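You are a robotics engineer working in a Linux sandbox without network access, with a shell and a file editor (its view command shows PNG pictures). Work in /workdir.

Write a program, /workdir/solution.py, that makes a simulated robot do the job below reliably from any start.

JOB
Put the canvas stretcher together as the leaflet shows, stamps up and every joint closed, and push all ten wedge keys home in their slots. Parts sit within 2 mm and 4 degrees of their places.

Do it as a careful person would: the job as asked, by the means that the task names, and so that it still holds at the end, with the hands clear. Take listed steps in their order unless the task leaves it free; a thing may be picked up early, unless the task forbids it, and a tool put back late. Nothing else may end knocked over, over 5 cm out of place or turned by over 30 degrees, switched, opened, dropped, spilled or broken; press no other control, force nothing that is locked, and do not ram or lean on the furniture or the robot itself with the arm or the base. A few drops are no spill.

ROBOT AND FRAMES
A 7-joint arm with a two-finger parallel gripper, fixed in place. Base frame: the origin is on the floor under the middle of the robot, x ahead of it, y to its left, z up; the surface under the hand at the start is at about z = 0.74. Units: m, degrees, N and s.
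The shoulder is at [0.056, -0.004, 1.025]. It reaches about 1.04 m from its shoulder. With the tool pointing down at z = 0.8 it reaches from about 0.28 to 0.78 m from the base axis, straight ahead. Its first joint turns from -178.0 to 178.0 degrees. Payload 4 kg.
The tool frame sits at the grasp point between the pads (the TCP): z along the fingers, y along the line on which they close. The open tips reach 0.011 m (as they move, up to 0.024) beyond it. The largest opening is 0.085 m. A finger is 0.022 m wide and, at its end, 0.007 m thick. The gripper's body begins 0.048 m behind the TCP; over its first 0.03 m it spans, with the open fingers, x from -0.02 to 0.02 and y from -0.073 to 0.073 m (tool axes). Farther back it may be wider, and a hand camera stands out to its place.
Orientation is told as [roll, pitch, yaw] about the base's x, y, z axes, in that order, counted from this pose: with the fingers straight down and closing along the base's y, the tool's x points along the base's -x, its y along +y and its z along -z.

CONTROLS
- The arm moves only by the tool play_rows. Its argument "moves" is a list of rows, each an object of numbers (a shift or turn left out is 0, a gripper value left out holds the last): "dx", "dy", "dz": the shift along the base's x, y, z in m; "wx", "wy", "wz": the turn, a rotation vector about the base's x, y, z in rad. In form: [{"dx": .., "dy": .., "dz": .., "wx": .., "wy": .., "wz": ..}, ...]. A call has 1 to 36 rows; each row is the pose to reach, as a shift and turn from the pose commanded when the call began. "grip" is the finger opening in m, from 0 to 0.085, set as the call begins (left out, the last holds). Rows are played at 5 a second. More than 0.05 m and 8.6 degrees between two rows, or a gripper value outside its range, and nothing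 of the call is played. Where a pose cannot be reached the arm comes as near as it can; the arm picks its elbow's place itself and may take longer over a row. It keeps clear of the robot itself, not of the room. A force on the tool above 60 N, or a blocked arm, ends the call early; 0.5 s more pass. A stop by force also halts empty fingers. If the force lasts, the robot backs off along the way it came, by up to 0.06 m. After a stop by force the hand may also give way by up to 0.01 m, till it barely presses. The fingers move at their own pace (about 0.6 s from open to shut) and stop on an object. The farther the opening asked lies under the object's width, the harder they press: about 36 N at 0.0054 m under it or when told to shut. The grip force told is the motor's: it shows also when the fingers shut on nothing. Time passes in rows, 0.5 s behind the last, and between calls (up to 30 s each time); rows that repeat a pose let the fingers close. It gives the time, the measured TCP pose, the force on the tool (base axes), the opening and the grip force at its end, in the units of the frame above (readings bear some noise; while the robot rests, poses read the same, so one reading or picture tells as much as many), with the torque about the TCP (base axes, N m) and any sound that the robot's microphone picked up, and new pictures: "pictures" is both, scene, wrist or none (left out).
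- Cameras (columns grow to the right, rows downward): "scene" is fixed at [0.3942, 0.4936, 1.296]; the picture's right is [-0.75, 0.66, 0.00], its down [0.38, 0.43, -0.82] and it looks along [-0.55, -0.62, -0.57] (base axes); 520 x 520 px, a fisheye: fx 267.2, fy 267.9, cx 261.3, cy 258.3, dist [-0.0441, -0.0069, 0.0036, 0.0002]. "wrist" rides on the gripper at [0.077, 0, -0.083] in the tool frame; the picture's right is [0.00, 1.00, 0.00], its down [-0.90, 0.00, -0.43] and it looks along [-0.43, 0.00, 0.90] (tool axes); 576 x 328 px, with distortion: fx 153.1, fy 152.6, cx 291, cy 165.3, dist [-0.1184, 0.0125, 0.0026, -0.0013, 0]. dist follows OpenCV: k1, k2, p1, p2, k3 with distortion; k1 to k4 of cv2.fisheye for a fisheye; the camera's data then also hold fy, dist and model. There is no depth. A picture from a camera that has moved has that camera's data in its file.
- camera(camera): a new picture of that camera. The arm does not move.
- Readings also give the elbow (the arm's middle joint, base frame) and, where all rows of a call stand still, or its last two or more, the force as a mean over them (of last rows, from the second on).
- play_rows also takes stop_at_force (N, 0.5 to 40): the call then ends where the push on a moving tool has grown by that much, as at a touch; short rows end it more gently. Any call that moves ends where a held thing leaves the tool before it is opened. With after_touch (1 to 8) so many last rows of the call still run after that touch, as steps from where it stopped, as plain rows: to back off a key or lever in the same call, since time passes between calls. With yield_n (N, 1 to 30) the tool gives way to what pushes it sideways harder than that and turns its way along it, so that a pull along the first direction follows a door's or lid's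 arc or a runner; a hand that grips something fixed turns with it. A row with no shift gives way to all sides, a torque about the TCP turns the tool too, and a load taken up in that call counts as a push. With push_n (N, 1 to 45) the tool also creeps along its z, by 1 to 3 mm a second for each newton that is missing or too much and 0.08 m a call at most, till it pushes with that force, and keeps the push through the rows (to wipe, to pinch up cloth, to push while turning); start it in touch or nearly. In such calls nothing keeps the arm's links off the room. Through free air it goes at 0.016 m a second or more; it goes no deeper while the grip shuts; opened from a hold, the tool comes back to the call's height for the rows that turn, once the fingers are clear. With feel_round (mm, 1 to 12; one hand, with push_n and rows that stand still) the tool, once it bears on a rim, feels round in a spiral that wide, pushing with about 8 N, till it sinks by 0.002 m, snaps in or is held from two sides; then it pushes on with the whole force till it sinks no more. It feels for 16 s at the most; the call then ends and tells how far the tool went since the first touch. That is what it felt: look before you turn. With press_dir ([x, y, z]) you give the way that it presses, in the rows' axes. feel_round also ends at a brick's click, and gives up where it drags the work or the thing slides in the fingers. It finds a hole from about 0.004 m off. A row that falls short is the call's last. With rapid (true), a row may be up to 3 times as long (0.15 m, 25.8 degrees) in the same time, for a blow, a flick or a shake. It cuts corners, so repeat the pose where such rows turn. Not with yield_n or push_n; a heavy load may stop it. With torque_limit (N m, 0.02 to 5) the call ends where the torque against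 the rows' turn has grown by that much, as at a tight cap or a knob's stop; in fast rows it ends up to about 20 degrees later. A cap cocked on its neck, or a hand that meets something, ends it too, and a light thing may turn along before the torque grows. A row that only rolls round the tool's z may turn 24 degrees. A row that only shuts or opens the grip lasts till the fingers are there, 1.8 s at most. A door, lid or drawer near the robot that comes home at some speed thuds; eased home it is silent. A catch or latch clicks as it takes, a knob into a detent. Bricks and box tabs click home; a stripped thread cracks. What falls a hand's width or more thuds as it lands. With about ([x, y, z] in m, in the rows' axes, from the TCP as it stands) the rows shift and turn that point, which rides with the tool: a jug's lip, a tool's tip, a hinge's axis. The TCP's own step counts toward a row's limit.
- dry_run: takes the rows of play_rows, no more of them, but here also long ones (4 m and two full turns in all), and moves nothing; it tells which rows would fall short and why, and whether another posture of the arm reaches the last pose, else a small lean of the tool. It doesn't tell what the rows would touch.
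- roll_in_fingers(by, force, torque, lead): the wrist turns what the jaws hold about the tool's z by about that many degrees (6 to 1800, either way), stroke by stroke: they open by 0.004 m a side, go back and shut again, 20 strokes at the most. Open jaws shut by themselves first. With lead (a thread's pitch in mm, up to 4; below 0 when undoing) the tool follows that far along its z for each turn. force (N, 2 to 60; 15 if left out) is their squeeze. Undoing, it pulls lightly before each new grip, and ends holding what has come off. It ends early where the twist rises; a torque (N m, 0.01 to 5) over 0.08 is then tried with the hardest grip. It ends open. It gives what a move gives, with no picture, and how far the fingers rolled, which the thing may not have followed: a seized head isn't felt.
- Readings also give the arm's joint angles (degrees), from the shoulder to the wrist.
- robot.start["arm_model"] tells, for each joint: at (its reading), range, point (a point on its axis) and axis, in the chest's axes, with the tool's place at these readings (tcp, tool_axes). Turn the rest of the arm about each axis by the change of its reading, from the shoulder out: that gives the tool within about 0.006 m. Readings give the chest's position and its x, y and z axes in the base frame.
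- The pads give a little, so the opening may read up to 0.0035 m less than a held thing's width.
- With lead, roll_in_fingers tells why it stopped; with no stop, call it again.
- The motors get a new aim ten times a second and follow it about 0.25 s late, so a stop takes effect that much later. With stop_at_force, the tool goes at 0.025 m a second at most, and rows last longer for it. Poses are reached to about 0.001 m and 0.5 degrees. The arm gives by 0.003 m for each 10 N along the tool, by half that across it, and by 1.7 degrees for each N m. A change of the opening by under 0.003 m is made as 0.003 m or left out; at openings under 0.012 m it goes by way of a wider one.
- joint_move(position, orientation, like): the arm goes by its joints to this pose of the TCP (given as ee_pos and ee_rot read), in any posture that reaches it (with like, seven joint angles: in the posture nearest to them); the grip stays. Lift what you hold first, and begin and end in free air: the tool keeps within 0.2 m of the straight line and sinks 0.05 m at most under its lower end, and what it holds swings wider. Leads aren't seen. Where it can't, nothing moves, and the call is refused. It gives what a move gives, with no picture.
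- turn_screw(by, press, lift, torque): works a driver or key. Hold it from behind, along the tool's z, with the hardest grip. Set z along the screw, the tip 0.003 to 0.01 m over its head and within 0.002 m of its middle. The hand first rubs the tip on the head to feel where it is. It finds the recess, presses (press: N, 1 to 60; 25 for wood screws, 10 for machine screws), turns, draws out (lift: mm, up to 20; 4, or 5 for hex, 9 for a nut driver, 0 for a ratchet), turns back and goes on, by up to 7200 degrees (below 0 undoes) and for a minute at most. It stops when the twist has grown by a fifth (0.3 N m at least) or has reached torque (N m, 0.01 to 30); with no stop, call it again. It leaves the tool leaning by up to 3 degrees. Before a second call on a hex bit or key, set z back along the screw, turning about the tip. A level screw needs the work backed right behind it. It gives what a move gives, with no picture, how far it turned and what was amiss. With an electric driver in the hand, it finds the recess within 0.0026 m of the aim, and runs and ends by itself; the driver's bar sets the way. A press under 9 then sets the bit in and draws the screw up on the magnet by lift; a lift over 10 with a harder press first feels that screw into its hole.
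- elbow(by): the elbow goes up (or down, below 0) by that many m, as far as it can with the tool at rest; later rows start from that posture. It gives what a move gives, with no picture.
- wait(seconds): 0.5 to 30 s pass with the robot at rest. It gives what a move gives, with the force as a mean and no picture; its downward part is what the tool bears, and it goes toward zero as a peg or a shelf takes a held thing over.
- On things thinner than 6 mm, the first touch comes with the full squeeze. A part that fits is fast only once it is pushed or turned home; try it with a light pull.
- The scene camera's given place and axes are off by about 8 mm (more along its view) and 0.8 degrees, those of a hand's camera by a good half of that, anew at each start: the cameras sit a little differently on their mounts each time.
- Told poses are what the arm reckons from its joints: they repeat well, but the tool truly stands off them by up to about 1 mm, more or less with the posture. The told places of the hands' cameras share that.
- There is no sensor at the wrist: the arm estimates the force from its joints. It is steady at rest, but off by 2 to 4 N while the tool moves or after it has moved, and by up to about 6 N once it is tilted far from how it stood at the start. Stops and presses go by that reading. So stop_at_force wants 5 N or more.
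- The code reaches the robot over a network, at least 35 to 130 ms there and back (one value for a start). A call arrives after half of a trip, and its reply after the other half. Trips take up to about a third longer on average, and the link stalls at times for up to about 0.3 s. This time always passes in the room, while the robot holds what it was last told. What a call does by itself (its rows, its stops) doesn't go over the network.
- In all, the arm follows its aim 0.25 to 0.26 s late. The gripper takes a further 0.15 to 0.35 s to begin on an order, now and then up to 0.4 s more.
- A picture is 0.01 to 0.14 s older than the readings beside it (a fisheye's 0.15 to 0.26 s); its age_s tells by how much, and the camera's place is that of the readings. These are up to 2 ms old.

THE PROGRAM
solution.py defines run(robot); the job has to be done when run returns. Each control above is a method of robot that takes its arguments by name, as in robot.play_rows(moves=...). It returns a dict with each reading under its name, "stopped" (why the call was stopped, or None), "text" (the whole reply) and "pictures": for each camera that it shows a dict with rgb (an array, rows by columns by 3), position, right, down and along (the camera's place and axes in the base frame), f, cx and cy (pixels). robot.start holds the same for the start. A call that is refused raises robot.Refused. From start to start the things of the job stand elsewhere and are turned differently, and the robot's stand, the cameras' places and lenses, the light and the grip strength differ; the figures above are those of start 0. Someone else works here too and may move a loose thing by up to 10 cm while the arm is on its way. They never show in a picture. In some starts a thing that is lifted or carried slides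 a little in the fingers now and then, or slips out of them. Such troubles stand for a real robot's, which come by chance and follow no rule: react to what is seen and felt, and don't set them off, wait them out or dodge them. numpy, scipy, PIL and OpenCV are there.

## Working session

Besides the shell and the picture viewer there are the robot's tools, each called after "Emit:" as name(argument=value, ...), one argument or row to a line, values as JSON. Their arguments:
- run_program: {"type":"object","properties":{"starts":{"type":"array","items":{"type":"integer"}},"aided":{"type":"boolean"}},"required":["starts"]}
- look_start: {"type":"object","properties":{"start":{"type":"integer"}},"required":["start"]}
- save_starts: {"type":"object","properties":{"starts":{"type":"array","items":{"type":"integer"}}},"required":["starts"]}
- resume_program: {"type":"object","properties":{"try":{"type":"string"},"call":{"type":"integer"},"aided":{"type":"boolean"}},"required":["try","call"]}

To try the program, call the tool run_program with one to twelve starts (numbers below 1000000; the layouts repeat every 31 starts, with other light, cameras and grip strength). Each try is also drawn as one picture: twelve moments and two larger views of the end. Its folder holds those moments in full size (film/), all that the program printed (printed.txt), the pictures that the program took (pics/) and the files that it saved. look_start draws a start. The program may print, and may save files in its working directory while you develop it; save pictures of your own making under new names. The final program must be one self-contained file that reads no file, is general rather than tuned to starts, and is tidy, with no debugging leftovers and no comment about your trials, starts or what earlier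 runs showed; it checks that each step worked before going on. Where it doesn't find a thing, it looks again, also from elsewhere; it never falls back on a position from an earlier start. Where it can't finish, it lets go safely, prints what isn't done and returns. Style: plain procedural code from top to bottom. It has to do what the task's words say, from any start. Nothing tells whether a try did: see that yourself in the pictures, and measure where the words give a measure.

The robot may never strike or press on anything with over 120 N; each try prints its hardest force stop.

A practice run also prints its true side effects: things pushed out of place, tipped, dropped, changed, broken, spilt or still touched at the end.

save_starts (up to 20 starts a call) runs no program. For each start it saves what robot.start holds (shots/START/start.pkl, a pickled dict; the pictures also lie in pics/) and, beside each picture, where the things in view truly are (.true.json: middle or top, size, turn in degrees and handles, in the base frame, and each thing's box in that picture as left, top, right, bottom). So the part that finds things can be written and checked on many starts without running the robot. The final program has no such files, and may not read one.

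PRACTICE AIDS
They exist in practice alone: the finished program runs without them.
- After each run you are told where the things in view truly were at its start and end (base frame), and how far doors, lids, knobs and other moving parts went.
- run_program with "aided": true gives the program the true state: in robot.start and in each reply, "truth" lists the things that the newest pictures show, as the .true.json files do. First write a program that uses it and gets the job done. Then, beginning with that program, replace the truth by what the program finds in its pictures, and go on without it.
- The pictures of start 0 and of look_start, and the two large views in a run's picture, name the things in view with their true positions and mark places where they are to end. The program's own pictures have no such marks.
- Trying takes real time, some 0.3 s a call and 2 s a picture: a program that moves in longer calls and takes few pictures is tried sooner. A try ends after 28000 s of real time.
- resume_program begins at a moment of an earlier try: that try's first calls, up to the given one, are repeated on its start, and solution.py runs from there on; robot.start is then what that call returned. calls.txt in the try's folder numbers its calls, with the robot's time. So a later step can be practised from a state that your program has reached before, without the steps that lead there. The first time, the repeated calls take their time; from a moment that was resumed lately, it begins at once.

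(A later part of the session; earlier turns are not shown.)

View /workdir/v/a.png

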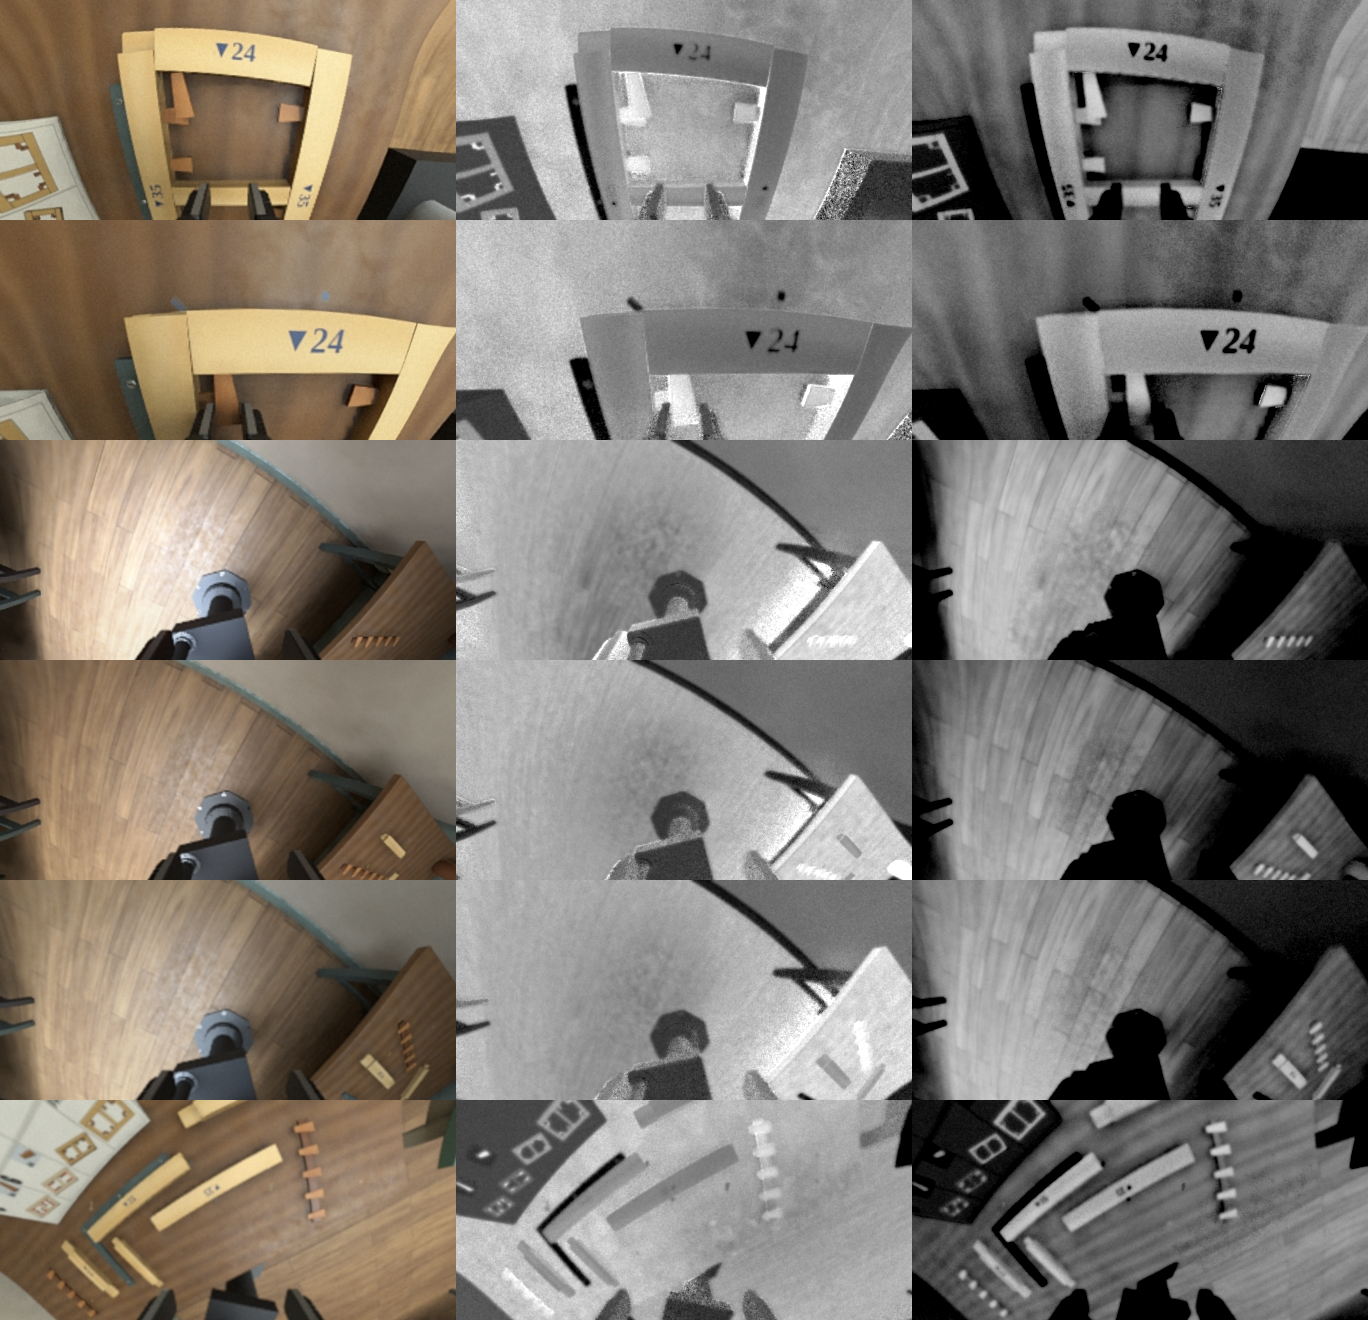

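```bash
cd /workdir; wc -l src/*.py; cat src/a_head.py; cat src/b_vision.py
```

```text
   98 src/a_head.py
  327 src/b_vision.py
  201 src/c_motion.py
  548 src/d_job.py
  309 src/e_keys.py
   30 src/f_run.py
   36 src/z_debug.py
 1549 total
"""Put the canvas stretcher together in the corner of the fence and push its ten keys home.

A pose in the table's plane is (x, y, angle in rad). The bench frame has its origin in the
fence's inner corner, x along the fence's long arm and y away from the robot. A bar's own x runs
along it and its slots open to its -y side; a key's own x points to its tip.
"""
import cv2
import numpy as np
from scipy.ndimage import map_coordinates
from scipy.optimize import least_squares
from scipy.spatial.transform import Rotation

TABLE, FENCE_TOP, BAR_TOP, TENON_TOP, REST_TOP = 0.740, 0.750, 0.760, 0.753, 0.7487
TABLE_X, TABLE_Y = (-0.52, 0.87), (-0.365, 0.32)
FENCE_LONG, FENCE_SHORT, FENCE_WIDTH = 0.315, 0.205, 0.024
LENGTH = {'long': 0.350, 'short': 0.240, 'cross': 0.196, 'key': 0.048}
WIDTH = {'long': 0.040, 'short': 0.040, 'cross': 0.030, 'key': 0.022}
BODY, ARROW = 0.160, -0.0133
KEY_TIP, KEY_THICK, KEY_DEPTH, KEY_GRIP = 0.012, 0.005, 0.021, 0.015
CARRY, PROBE = 0.797, 0.004
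FENCED = ('far', 'left')
QUARTER = np.pi / 2
PLACES = {'far': (0.175, -0.02, 0.0), 'left': (0.02, -0.12, QUARTER), 'right': (0.33, -0.12, -QUARTER),
          'middle': (0.175, -0.12, QUARTER), 'near': (0.175, -0.22, np.pi)}
LOWER, UPPER = 0.0040, 0.0110
SLOTS = [('far', -0.107, LOWER), ('far', 0.043, LOWER), ('far', 0.107, LOWER),
         ('near', -0.107, LOWER), ('near', 0.043, LOWER), ('near', 0.107, LOWER),
         ('left', -0.052, UPPER), ('left', 0.052, UPPER), ('right', -0.052, UPPER), ('right', 0.052, UPPER)]

SHOULDER = np.array([0.058, 0.0, 1.025])
UPPER_ARM, FOREARM, HAND = 0.4208, 0.3143, 0.3095
CAMERA = np.array([0.077, 0.0, -0.083])
DOWN = np.diag([1.0, -1.0, -1.0])
UP = np.array([0.0, 0.0, 1.0])

BRIGHT = np.array([0.0, 1.0, 0.0])
ORANGE = np.array([2.0, 0.0, -1.0])
BLUISH = np.array([-1.0, 0.0, 1.0])

now = {}
world = {}


# ---------------------------------------------------------------- plane geometry

def wrap(angle):
    return (angle + np.pi) % (2 * np.pi) - np.pi


def unit(angle):
    return np.array([np.cos(angle), np.sin(angle), 0.0])


def put(pose, points):
    """Points given in a pose's own frame, in the outer frame. A third coordinate stays as it is."""
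    points = np.array(points, float)
    c, s = np.cos(pose[2]), np.sin(pose[2])
    x, y = points[..., 0].copy(), points[..., 1].copy()
    points[..., 0], points[..., 1] = pose[0] + c * x - s * y, pose[1] + s * x + c * y
    return points


def compose(pose, inner):
    return np.array([*put(pose, inner[:2]), wrap(pose[2] + inner[2])])


def inverse(pose):
    return np.array([*put((0, 0, -pose[2]), (-pose[0], -pose[1])), -pose[2]])


def relative(frame, pose):
    return compose(inverse(frame), pose)


def on_bench(pose):
    return compose(world['bench'], pose)


def box_distance(pose, length, width, points):
    """Distance of points from a rectangle, below zero inside it."""
    d = np.abs(put(inverse(pose), points)[..., :2]) - (length / 2, width / 2)
    return np.linalg.norm(np.maximum(d, 0), axis=-1) + np.minimum(d.max(-1), 0)


def part_distance(part, points):
    return box_distance(part['pose'], LENGTH[part['kind']], WIDTH[part['kind']], points)


def fence_distance(points):
    w = FENCE_WIDTH
    return np.minimum(box_distance(on_bench(((FENCE_LONG - w) / 2, w / 2, 0)), FENCE_LONG + w, w, points),
                      box_distance(on_bench((-w / 2, -FENCE_SHORT / 2, 0)), w, FENCE_SHORT, points))


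def spine(kind, pose):
    """Points along a part's middle line."""
    x = np.linspace(-1, 1, 15) * (LENGTH[kind] - WIDTH[kind] / 2) / 2
    return put(pose, np.stack([x, 0 * x], -1))


# ---------------------------------------------------------------- pictures

def make_view(picture):
    u, _, vt = np.linalg.svd(np.array([picture['right'], picture['down'], picture['along']], float).T)
    return {'axes': u @ vt, 'position': np.array(picture['position'], float), 'dist': picture['dist'],
            'f': np.array([picture['f'], picture['fy']]), 'c': np.array([picture['cx'], picture['cy']]),
            'rgb': np.asarray(picture['rgb'], np.float32)}


def camera_place(view, mount):
    return view['position'] + view['axes'] @ mount[:3]


def project(view, points, mount=None):
    """Pixels of points in the hand camera, with the error of its mount taken out."""
    mount = world['mount'] if mount is None else mount
    d = (points - camera_place(view, mount)) @ view['axes'] @ Rotation.from_rotvec(mount[3:6]).as_matrix()
    z = np.maximum(d[..., 2], 1e-3)
    a, b = np.clip(d[..., 0] / z, -3, 3), np.clip(d[..., 1] / z, -3, 3)
    k1, k2, p1, p2, k3 = view['dist']
    r2 = a * a + b * b
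    g = 1 + r2 * (k1 + r2 * (k2 + r2 * k3))
    return np.stack([a * g + 2 * p1 * a * b + p2 * (r2 + 2 * a * a),
                     b * g + p1 * (r2 + 2 * b * b) + 2 * p2 * a * b], -1) * view['f'] + view['c']


def in_sight(view, pixels, past_fingers=False):
    """Which pixels lie in the picture and are not hidden by the fingers."""
    u, v = pixels[..., 0], pixels[..., 1]
    side = np.abs(u - view['c'][0])
    limit = view['c'][1] + np.where(past_fingers & (side < 11), 60, 11 + np.clip(side - 100, 0, 100) * 0.4)
    return (side < 250) & (v > 3) & (v < limit)


def plan_points(pose, size, step, z):
    x, y = [(np.arange(n) - (n - 1) / 2) * step for n in (int(size[0] / step), int(size[1] / step))]
    return put(pose, np.stack([*np.meshgrid(x, y), np.full((len(y), len(x)), z)], -1))


def plan_view(views, pose, size, step, z):
    """The plane at height z seen from straight above, as the logarithm of its colours."""
    points = plan_points(pose, size, step, z)
    total, weights = np.zeros(points.shape), np.zeros(points.shape[:2])
    for view in views:
        pixels = project(view, points).astype(np.float32)
        seen = in_sight(view, pixels).astype(np.uint8)
        fade = np.minimum(cv2.distanceTransform(seen, cv2.DIST_L2, 3), 15) ** 2
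        weight = fade / ((points - view['position']) ** 2).sum(-1) ** 6
        total += weight[..., None] * np.log(cv2.remap(view['rgb'], pixels, None, cv2.INTER_LINEAR) + 6)
        weights += weight
    return {'log': total / np.maximum(weights, 1e-12)[..., None], 'seen': weights > 0,
            'pose': np.array(pose, float), 'step': step, 'points': points}


# ---------------------------------------------------------------- finding things by their shape

def match(plan, colour, pairs, angles, contrast):
    """Score a shape at every place and angle.

    The shape is a list of pairs of boxes (x, y, length, width), one inside it and one just
    outside. A pair counts fully where the inner box exceeds the outer by the given contrast.
    Returns the best score and angle for each place."""
    step = plan['step']
    feature = np.where(plan['seen'], plan['log'] @ colour / contrast, 0).astype(np.float32)
    h, w = feature.shape
    pad = int(max(abs(b[0]) + abs(b[1]) for pair in pairs for b in pair) / step) + 2
    best, best_angle = np.full((h, w), -1, np.float32), np.zeros((h, w))
    for angle in angles:
        c, s = np.cos(angle - plan['pose'][2]), np.sin(angle - plan['pose'][2])
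        cols, rows = int(w * abs(c) + h * abs(s)) + 2, int(w * abs(s) + h * abs(c)) + 2
        turn = np.array([[c, s], [-s, c]])
        warp = np.c_[turn, np.array([cols - 1, rows - 1]) / 2 - turn @ [(w - 1) / 2, (h - 1) / 2]]
        padded = warp + [[0, 0, pad], [0, 0, pad]]
        image = cv2.warpAffine(feature, padded, (cols + 2 * pad, rows + 2 * pad))
        seen = cv2.warpAffine(plan['seen'].astype(np.float32), padded, image.shape[::-1])
        means = {}
        for size in {b[2:] for pair in pairs for b in pair}:
            kernel = tuple(2 * int(side / step / 2) + 1 for side in size)
            means[size] = np.where(cv2.blur(seen, kernel) > 0.999, cv2.blur(image, kernel), np.float32(np.nan))
        terms = []
        for pair in pairs:
            corners = [(pad + round(b[1] / step), pad + round(b[0] / step), b[2:]) for b in pair]
            inner, outer = [means[size][r:r + rows, q:q + cols] for r, q, size in corners]
            terms.append(np.tanh(np.fmax(inner - outer, np.float32(-0.1))))
        score = 0.7 * sum(terms) / len(terms) + 0.3 * np.minimum.reduce(terms)
        score = cv2.warpAffine(score, warp, (w, h), flags=cv2.INTER_LINEAR | cv2.WARP_INVERSE_MAP)
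        best_angle[score > best] = angle
        best = np.maximum(best, score)
    return best, best_angle


def peaks(plan, score, angle, least):
    rows, cols = np.nonzero((score >= cv2.dilate(score, np.ones((7, 7)))) & (score > least))
    return sorted(((float(score[r, c]), np.array([*plan['points'][r, c, :2], wrap(angle[r, c])]))
                   for r, c in zip(rows, cols)), key=lambda found: -found[0])


def bar_pairs(kind):
    length, width = LENGTH[kind], WIDTH[kind]
    span = 0.16 if kind == 'cross' else length
    piece = span / 4
    pairs = [((x * piece, side * (width / 2 - 0.006), piece, 0.007), (x * piece, side * (width / 2 + 0.008), piece, 0.007))
             for x in (-1.5, -0.5, 0.5, 1.5) for side in (-1, 1)]
    return pairs + 2 * [((end * (length / 2 - 0.009), 0, 0.009, 0.016), (end * (length / 2 + 0.009), 0, 0.009, 0.016))
                        for end in (-1, 1)]


def key_half_width(x):
    return (WIDTH['key'] + KEY_TIP) / 4 - x * (WIDTH['key'] - KEY_TIP) / 2 / LENGTH['key']


def key_pairs(margin, stations=(-0.018, 0.0, 0.018), ends=(-1, 1)):
    pairs = [((x, side * (key_half_width(x) - margin), 0.01, margin), (x, side * (key_half_width(x) + margin), 0.01, margin))
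             for x in stations for side in (-1, 1)]
    return pairs + [((end * (0.024 - margin), 0, margin, 0.009), (end * (0.024 + margin), 0, margin, 0.009))
                    for end in ends]


def fence_pairs():
    w = FENCE_WIDTH
    pairs = [((x, w / 2, 0.07, 0.012), (x, w / 2 + side * 0.021, 0.07, 0.008))
             for x in (0.05, 0.12, 0.19, 0.26) for side in (-1, 1)]
    return pairs + [((-w / 2, -y, 0.012, 0.05), (-w / 2 + side * 0.021, -y, 0.008, 0.05))
                    for y in (0.04, 0.10, 0.16) for side in (-1, 1)]


def keep_apart(candidates):
    """The best of the candidates that do not overlap one another."""
    kept = []
    for part in sorted(candidates, key=lambda p: -p['score']):
        line = spine(part['kind'], part['pose'])
        if all(part_distance(other, line).min() > 0.004 for other in kept):
            kept.append(part)
    return kept


def on_table(points):
    """Which points lie on the table and off the leaflet."""
    p = put(inverse(world['bench']), points)
    left, right, front = world['leaflet']
    return ((p[..., 0] > TABLE_X[0]) & (p[..., 0] < TABLE_X[1]) & (p[..., 1] > TABLE_Y[0]) & (p[..., 1] < TABLE_Y[1])
            & ~((p[..., 0] > left) & (p[..., 0] < right) & (p[..., 1] > front)))


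def against_table(plan, pose, length, width):
    """The colour of a patch compared with that of the table around it."""
    distance = box_distance(pose, length, width, plan['points'])
    inside, around = plan['seen'] & (distance < 0), plan['seen'] & (distance > 0.012) & (distance < 0.05)
    if not inside.any() or not around.any():
        return np.zeros(3)
    return np.median(plan['log'][inside], 0) - np.median(plan['log'][around], 0)


def find_bars(views, pose, size):
    plan = plan_view(views, pose, size, 0.003, BAR_TOP - 0.003)
    found = []
    for kind in ('long', 'short', 'cross'):
        score, angle = match(plan, BRIGHT, bar_pairs(kind), np.radians(np.arange(0, 180, 2)), 0.4)
        found += [{'kind': kind, 'pose': p, 'score': s}
                  for s, p in peaks(plan, score * on_table(plan['points']), angle, 0.42)]
    return [bar for bar in keep_apart(found) if on_table(spine(bar['kind'], bar['pose'])).mean() > 0.8]


def find_keys(views, pose, size, step, z=REST_TOP + KEY_THICK):
    plan = plan_view(views, pose, size, step, z)
    score, angle = match(plan, ORANGE, key_pairs(2 * step), np.radians(np.arange(0, 360, 5)), 0.35)
    found = keep_apart([{'kind': 'key', 'pose': p, 'score': s}
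                        for s, p in peaks(plan, score * on_table(plan['points']), angle, 0.33)[:120]])
    colours = [against_table(plan, key['pose'], 0.04, 0.012) for key in found]
    return [key for key, colour in zip(found, colours) if colour[0] > 0 and colour[1] < 0.5 and colour[0] - colour[2] > 0.06]


def find_fence(views):
    plan = plan_view(views, (0.35, 0, 0), (1.1, 1.7), 0.004, FENCE_TOP)
    score, angle = match(plan, BLUISH, fence_pairs(), np.radians(np.arange(-190, 10, 2)), 0.35)
    for _, pose in peaks(plan, score, angle, 0.45):
        x, y = put(inverse(pose), SHOULDER[:2])
        if -0.15 < x < 0.5 and -0.8 < y < -0.38:
            return fit(views, pose, fence_edges(), BLUISH, (4, 3, 2), oblique=1)[0]
    return None


def find_leaflet(views):
    """Left and right end and front of the leaflet's foot, in the bench frame."""
    plan = plan_view(views, on_bench((0.175, 0.0, 0)), (1.1, 0.5), 0.004, TABLE)
    local = put(inverse(world['bench']), plan['points'])
    change = plan['log'] - np.median(plan['log'][plan['seen'] & (local[..., 1] < 0.03)], 0)
    paper = plan['seen'] & (change @ BLUISH > 0.17) & (change @ BRIGHT > 0.2) & (local[..., 1] > 0.032)
    paper = cv2.morphologyEx(paper.astype(np.uint8), cv2.MORPH_OPEN, np.ones((3, 3)))
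    count, labels, stats, _ = cv2.connectedComponentsWithStats(cv2.morphologyEx(paper, cv2.MORPH_CLOSE, np.ones((7, 7))))
    if count < 2 or stats[1:, cv2.CC_STAT_AREA].max() < 1000:
        return -0.15, 0.5, 0.03
    points = local[labels == 1 + stats[1:, cv2.CC_STAT_AREA].argmax()]
    front = points[:, 1].min()
    foot = points[points[:, 1] < front + 0.06]
    return foot[:, 0].min(), foot[:, 0].max(), front


def find_arrow(view, pose):
    """How well the stamp's arrow shows on a bar of this pose, and how far it lies along the bar from its place."""
    step = 0.0005
    plan = plan_view([view], compose(pose, (ARROW, 0, 0)), (0.028, 0.026), step, BAR_TOP)
    if not plan['seen'].all():
        return 0.0, 0.0
    ink = (np.median(plan['log'][..., 0]) - plan['log'][..., 0]).astype(np.float32)
    arrow = np.zeros((32, 25), np.float32)
    cv2.fillPoly(arrow, [np.array([(3, 26), (21, 26), (12, 5)])], 1.0)
    arrow = cv2.GaussianBlur(arrow, (0, 0), 1.5)
    arrow -= arrow.mean()
    scores = cv2.matchTemplate(ink, arrow, cv2.TM_CCORR).max(0) / (arrow ** 2).sum()
    k = np.clip(scores.argmax(), 1, len(scores) - 2)
    before, top, after = scores[k - 1:k + 2]
    k = k + np.clip(0.5 * (before - after) / (before - 2 * top + after - 1e-9), -1, 1)
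    return float(top), float((k - (len(scores) - 1) / 2) * step)


def stamp_side(view, pose):
    """Above zero if the stamp's arrow points to the pose's -y side, below zero if to the other."""
    one, other = [find_arrow(view, compose(pose, (0, 0, turn)))[0] for turn in (0, np.pi)]
    return (one - other) / max(one, other, 0.1) if one and other else 0.0


# ---------------------------------------------------------------- measuring things by their edges

def edges(lines, spacing=0.003):
    """Sample points (x, y, z, outward x, outward y) of lines (x0, y0, x1, y1, z) that run anticlockwise."""
    samples = []
    for x0, y0, x1, y1, z in lines:
        length = np.hypot(x1 - x0, y1 - y0)
        for t in np.linspace(0.002, length - 0.002, max(4, int(length / spacing))) / length:
            samples.append((x0 + t * (x1 - x0), y0 + t * (y1 - y0), z, (y1 - y0) / length, (x0 - x1) / length))
    return np.array(samples)


def bar_edges(kind, sides='both', ends=True):
    a, b = LENGTH[kind] / 2, WIDTH[kind] / 2
    body, end, z = (a, b, BAR_TOP) if kind == 'long' else (BODY / 2, b - 0.004 * (kind == 'cross'), TENON_TOP)
    lines = [(body, b, -body, b, BAR_TOP)] * (sides != 'inner') + [(-body, -b, body, -b, BAR_TOP)] * (sides != 'outer')
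    shape = edges(lines, 0.004)
    return np.vstack([shape, edges([(a, -end, a, end, z), (-a, end, -a, -end, z)], 0.0015)]) if ends else shape


def key_edges(z, rear=-0.024, tip=0.024):
    a, b = key_half_width(rear), key_half_width(tip)
    lines = [(rear, -a, tip, -b, z), (tip, b, rear, a, z)]
    lines += [(tip, -b, tip, b, z)] * (tip == 0.024) + [(rear, a, rear, -a, z)] * (rear == -0.024)
    return edges(lines, 0.001)


def fence_edges():
    a, b, w, z = FENCE_LONG - 0.01, FENCE_SHORT - 0.01, FENCE_WIDTH, FENCE_TOP
    return edges([(0, 0, a, 0, z), (a, w, -w, w, z), (-w, w, -w, -b, z), (0, -b, 0, 0, z)], 0.004)


def find_edges(view, pose, shape, colour, reach, oblique):
    """For each sample of the shape, the steepest fall of the colour within reach pixels, going outward.

    An edge whose side face the camera sees is less sure and gets the weight oblique."""
    points = put(pose, shape[:, :3])
    outward = put((0, 0, pose[2]), np.c_[shape[:, 3:], np.zeros(len(shape))])
    pixels = project(view, points)
    along = project(view, points + 1e-4 * np.cross(UP, outward)) - pixels
    normal = along[:, ::-1] * (1, -1) / (np.linalg.norm(along, axis=1, keepdims=True) + 1e-12)
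    normal *= np.sign((normal * (project(view, points + 1e-4 * outward) - pixels)).sum(1))[:, None]
    offsets = np.arange(-reach - 1, reach + 1.01, 0.25)
    probe = pixels[:, None] + offsets[None, :, None] * normal[:, None]
    image = view['rgb'] @ colour if colour is BRIGHT else np.log(view['rgb'] + 6) @ colour
    profile = map_coordinates(image, [probe[..., 1], probe[..., 0]], order=3, mode='nearest')
    fall = profile[:, :-6] - profile[:, 6:]
    index = np.arange(len(shape))
    k = np.clip(fall.argmax(1), 1, fall.shape[1] - 2)
    before, top, after = fall[index, k - 1], fall[index, k], fall[index, k + 1]
    offset = offsets[3:-3][k] + 0.125 * np.clip((before - after) / (before - 2 * top + after - 1e-9), -2, 2)
    strong = top > (0.1 * profile.mean(1) if colour is BRIGHT else 0.08)
    to_camera = camera_place(view, world['mount']) - points
    weight = np.where((to_camera * outward).sum(1) < 0.02 * to_camera[:, 2], 1.0, oblique)
    weight = weight * strong * (np.abs(offset) < reach) * in_sight(view, pixels, colour is ORANGE)
    use = weight > 0
    return shape[use, :3], (pixels + offset[:, None] * normal)[use], normal[use], weight[use]


def edge_errors(view, pose, found, mount):
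    points, pixels, normal, weight = found
    return (((project(view, put(pose, points), mount) - pixels) * normal).sum(1) + mount[6]) * weight


def fit(views, pose, shape, colour, reaches=(5, 3, 2), oblique=0.15):
    """Refine a pose by the shape's edges. Also returns the share of the edges that agree with it."""
    start, scale = np.array(pose, float), np.array([0.001, 0.001, 0.01])
    pose = start.copy()
    for reach in reaches:
        found = [find_edges(view, pose, shape, colour, reach, oblique) for view in views]

        def errors(p):
            return np.concatenate([edge_errors(v, p, f, world['mount']) for v, f in zip(views, found)]
                                  + [0.03 * (p - start) / scale])
        pose = least_squares(errors, pose, loss='cauchy', f_scale=0.15 * reach, x_scale=scale).x
    agree = sum((np.abs(edge_errors(v, pose, f, world['mount'])) < f[3]).sum() for v, f in zip(views, found))
    return pose, agree / len(shape) / len(views)


def fit_mount(views, bars):
    """Find how the hand camera sits on its mount from bars seen from several places and sides.

    The mount is a shift, a turn, and the pixels by which bright things look wider."""
    x = np.concatenate([world['mount']] + [bar['pose'] for bar in bars])
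    start = x.copy()
    scale = np.array([0.004] * 3 + [0.008] * 3 + [0.2] + [0.01, 0.01, 0.05] * len(bars))
    for reach in (9, 6, 4, 3, 2, 2):
        world['mount'], found = x[:7], []
        for view in views:
            each = [find_edges(view, pose, bar_edges(bar['kind']), BRIGHT, reach, 0.1)
                    for bar, pose in zip(bars, x[7:].reshape(-1, 3))]
            owner = np.repeat(np.arange(len(bars)), [len(f[3]) for f in each])
            found.append((view, owner, [np.concatenate(column) for column in zip(*each)]))

        def errors(y):
            return np.concatenate([edge_errors(v, y[7:].reshape(-1, 3)[owner].T, f, y[:7]) for v, owner, f in found]
                                  + [0.3 * (y - start) / scale])
        x = least_squares(errors, x, loss='cauchy', f_scale=0.2 * reach, x_scale=scale, max_nfev=12).x
    world['mount'] = x[:7]
    sure = errors(x)[:-len(x)][np.concatenate([f[3] for _, _, f in found]) == 1]
    for bar, pose in zip(bars, x[7:].reshape(-1, 3)):
        bar['pose'] = pose
    return len(sure), float(np.median(np.abs(sure))) if len(sure) else 9.0
```

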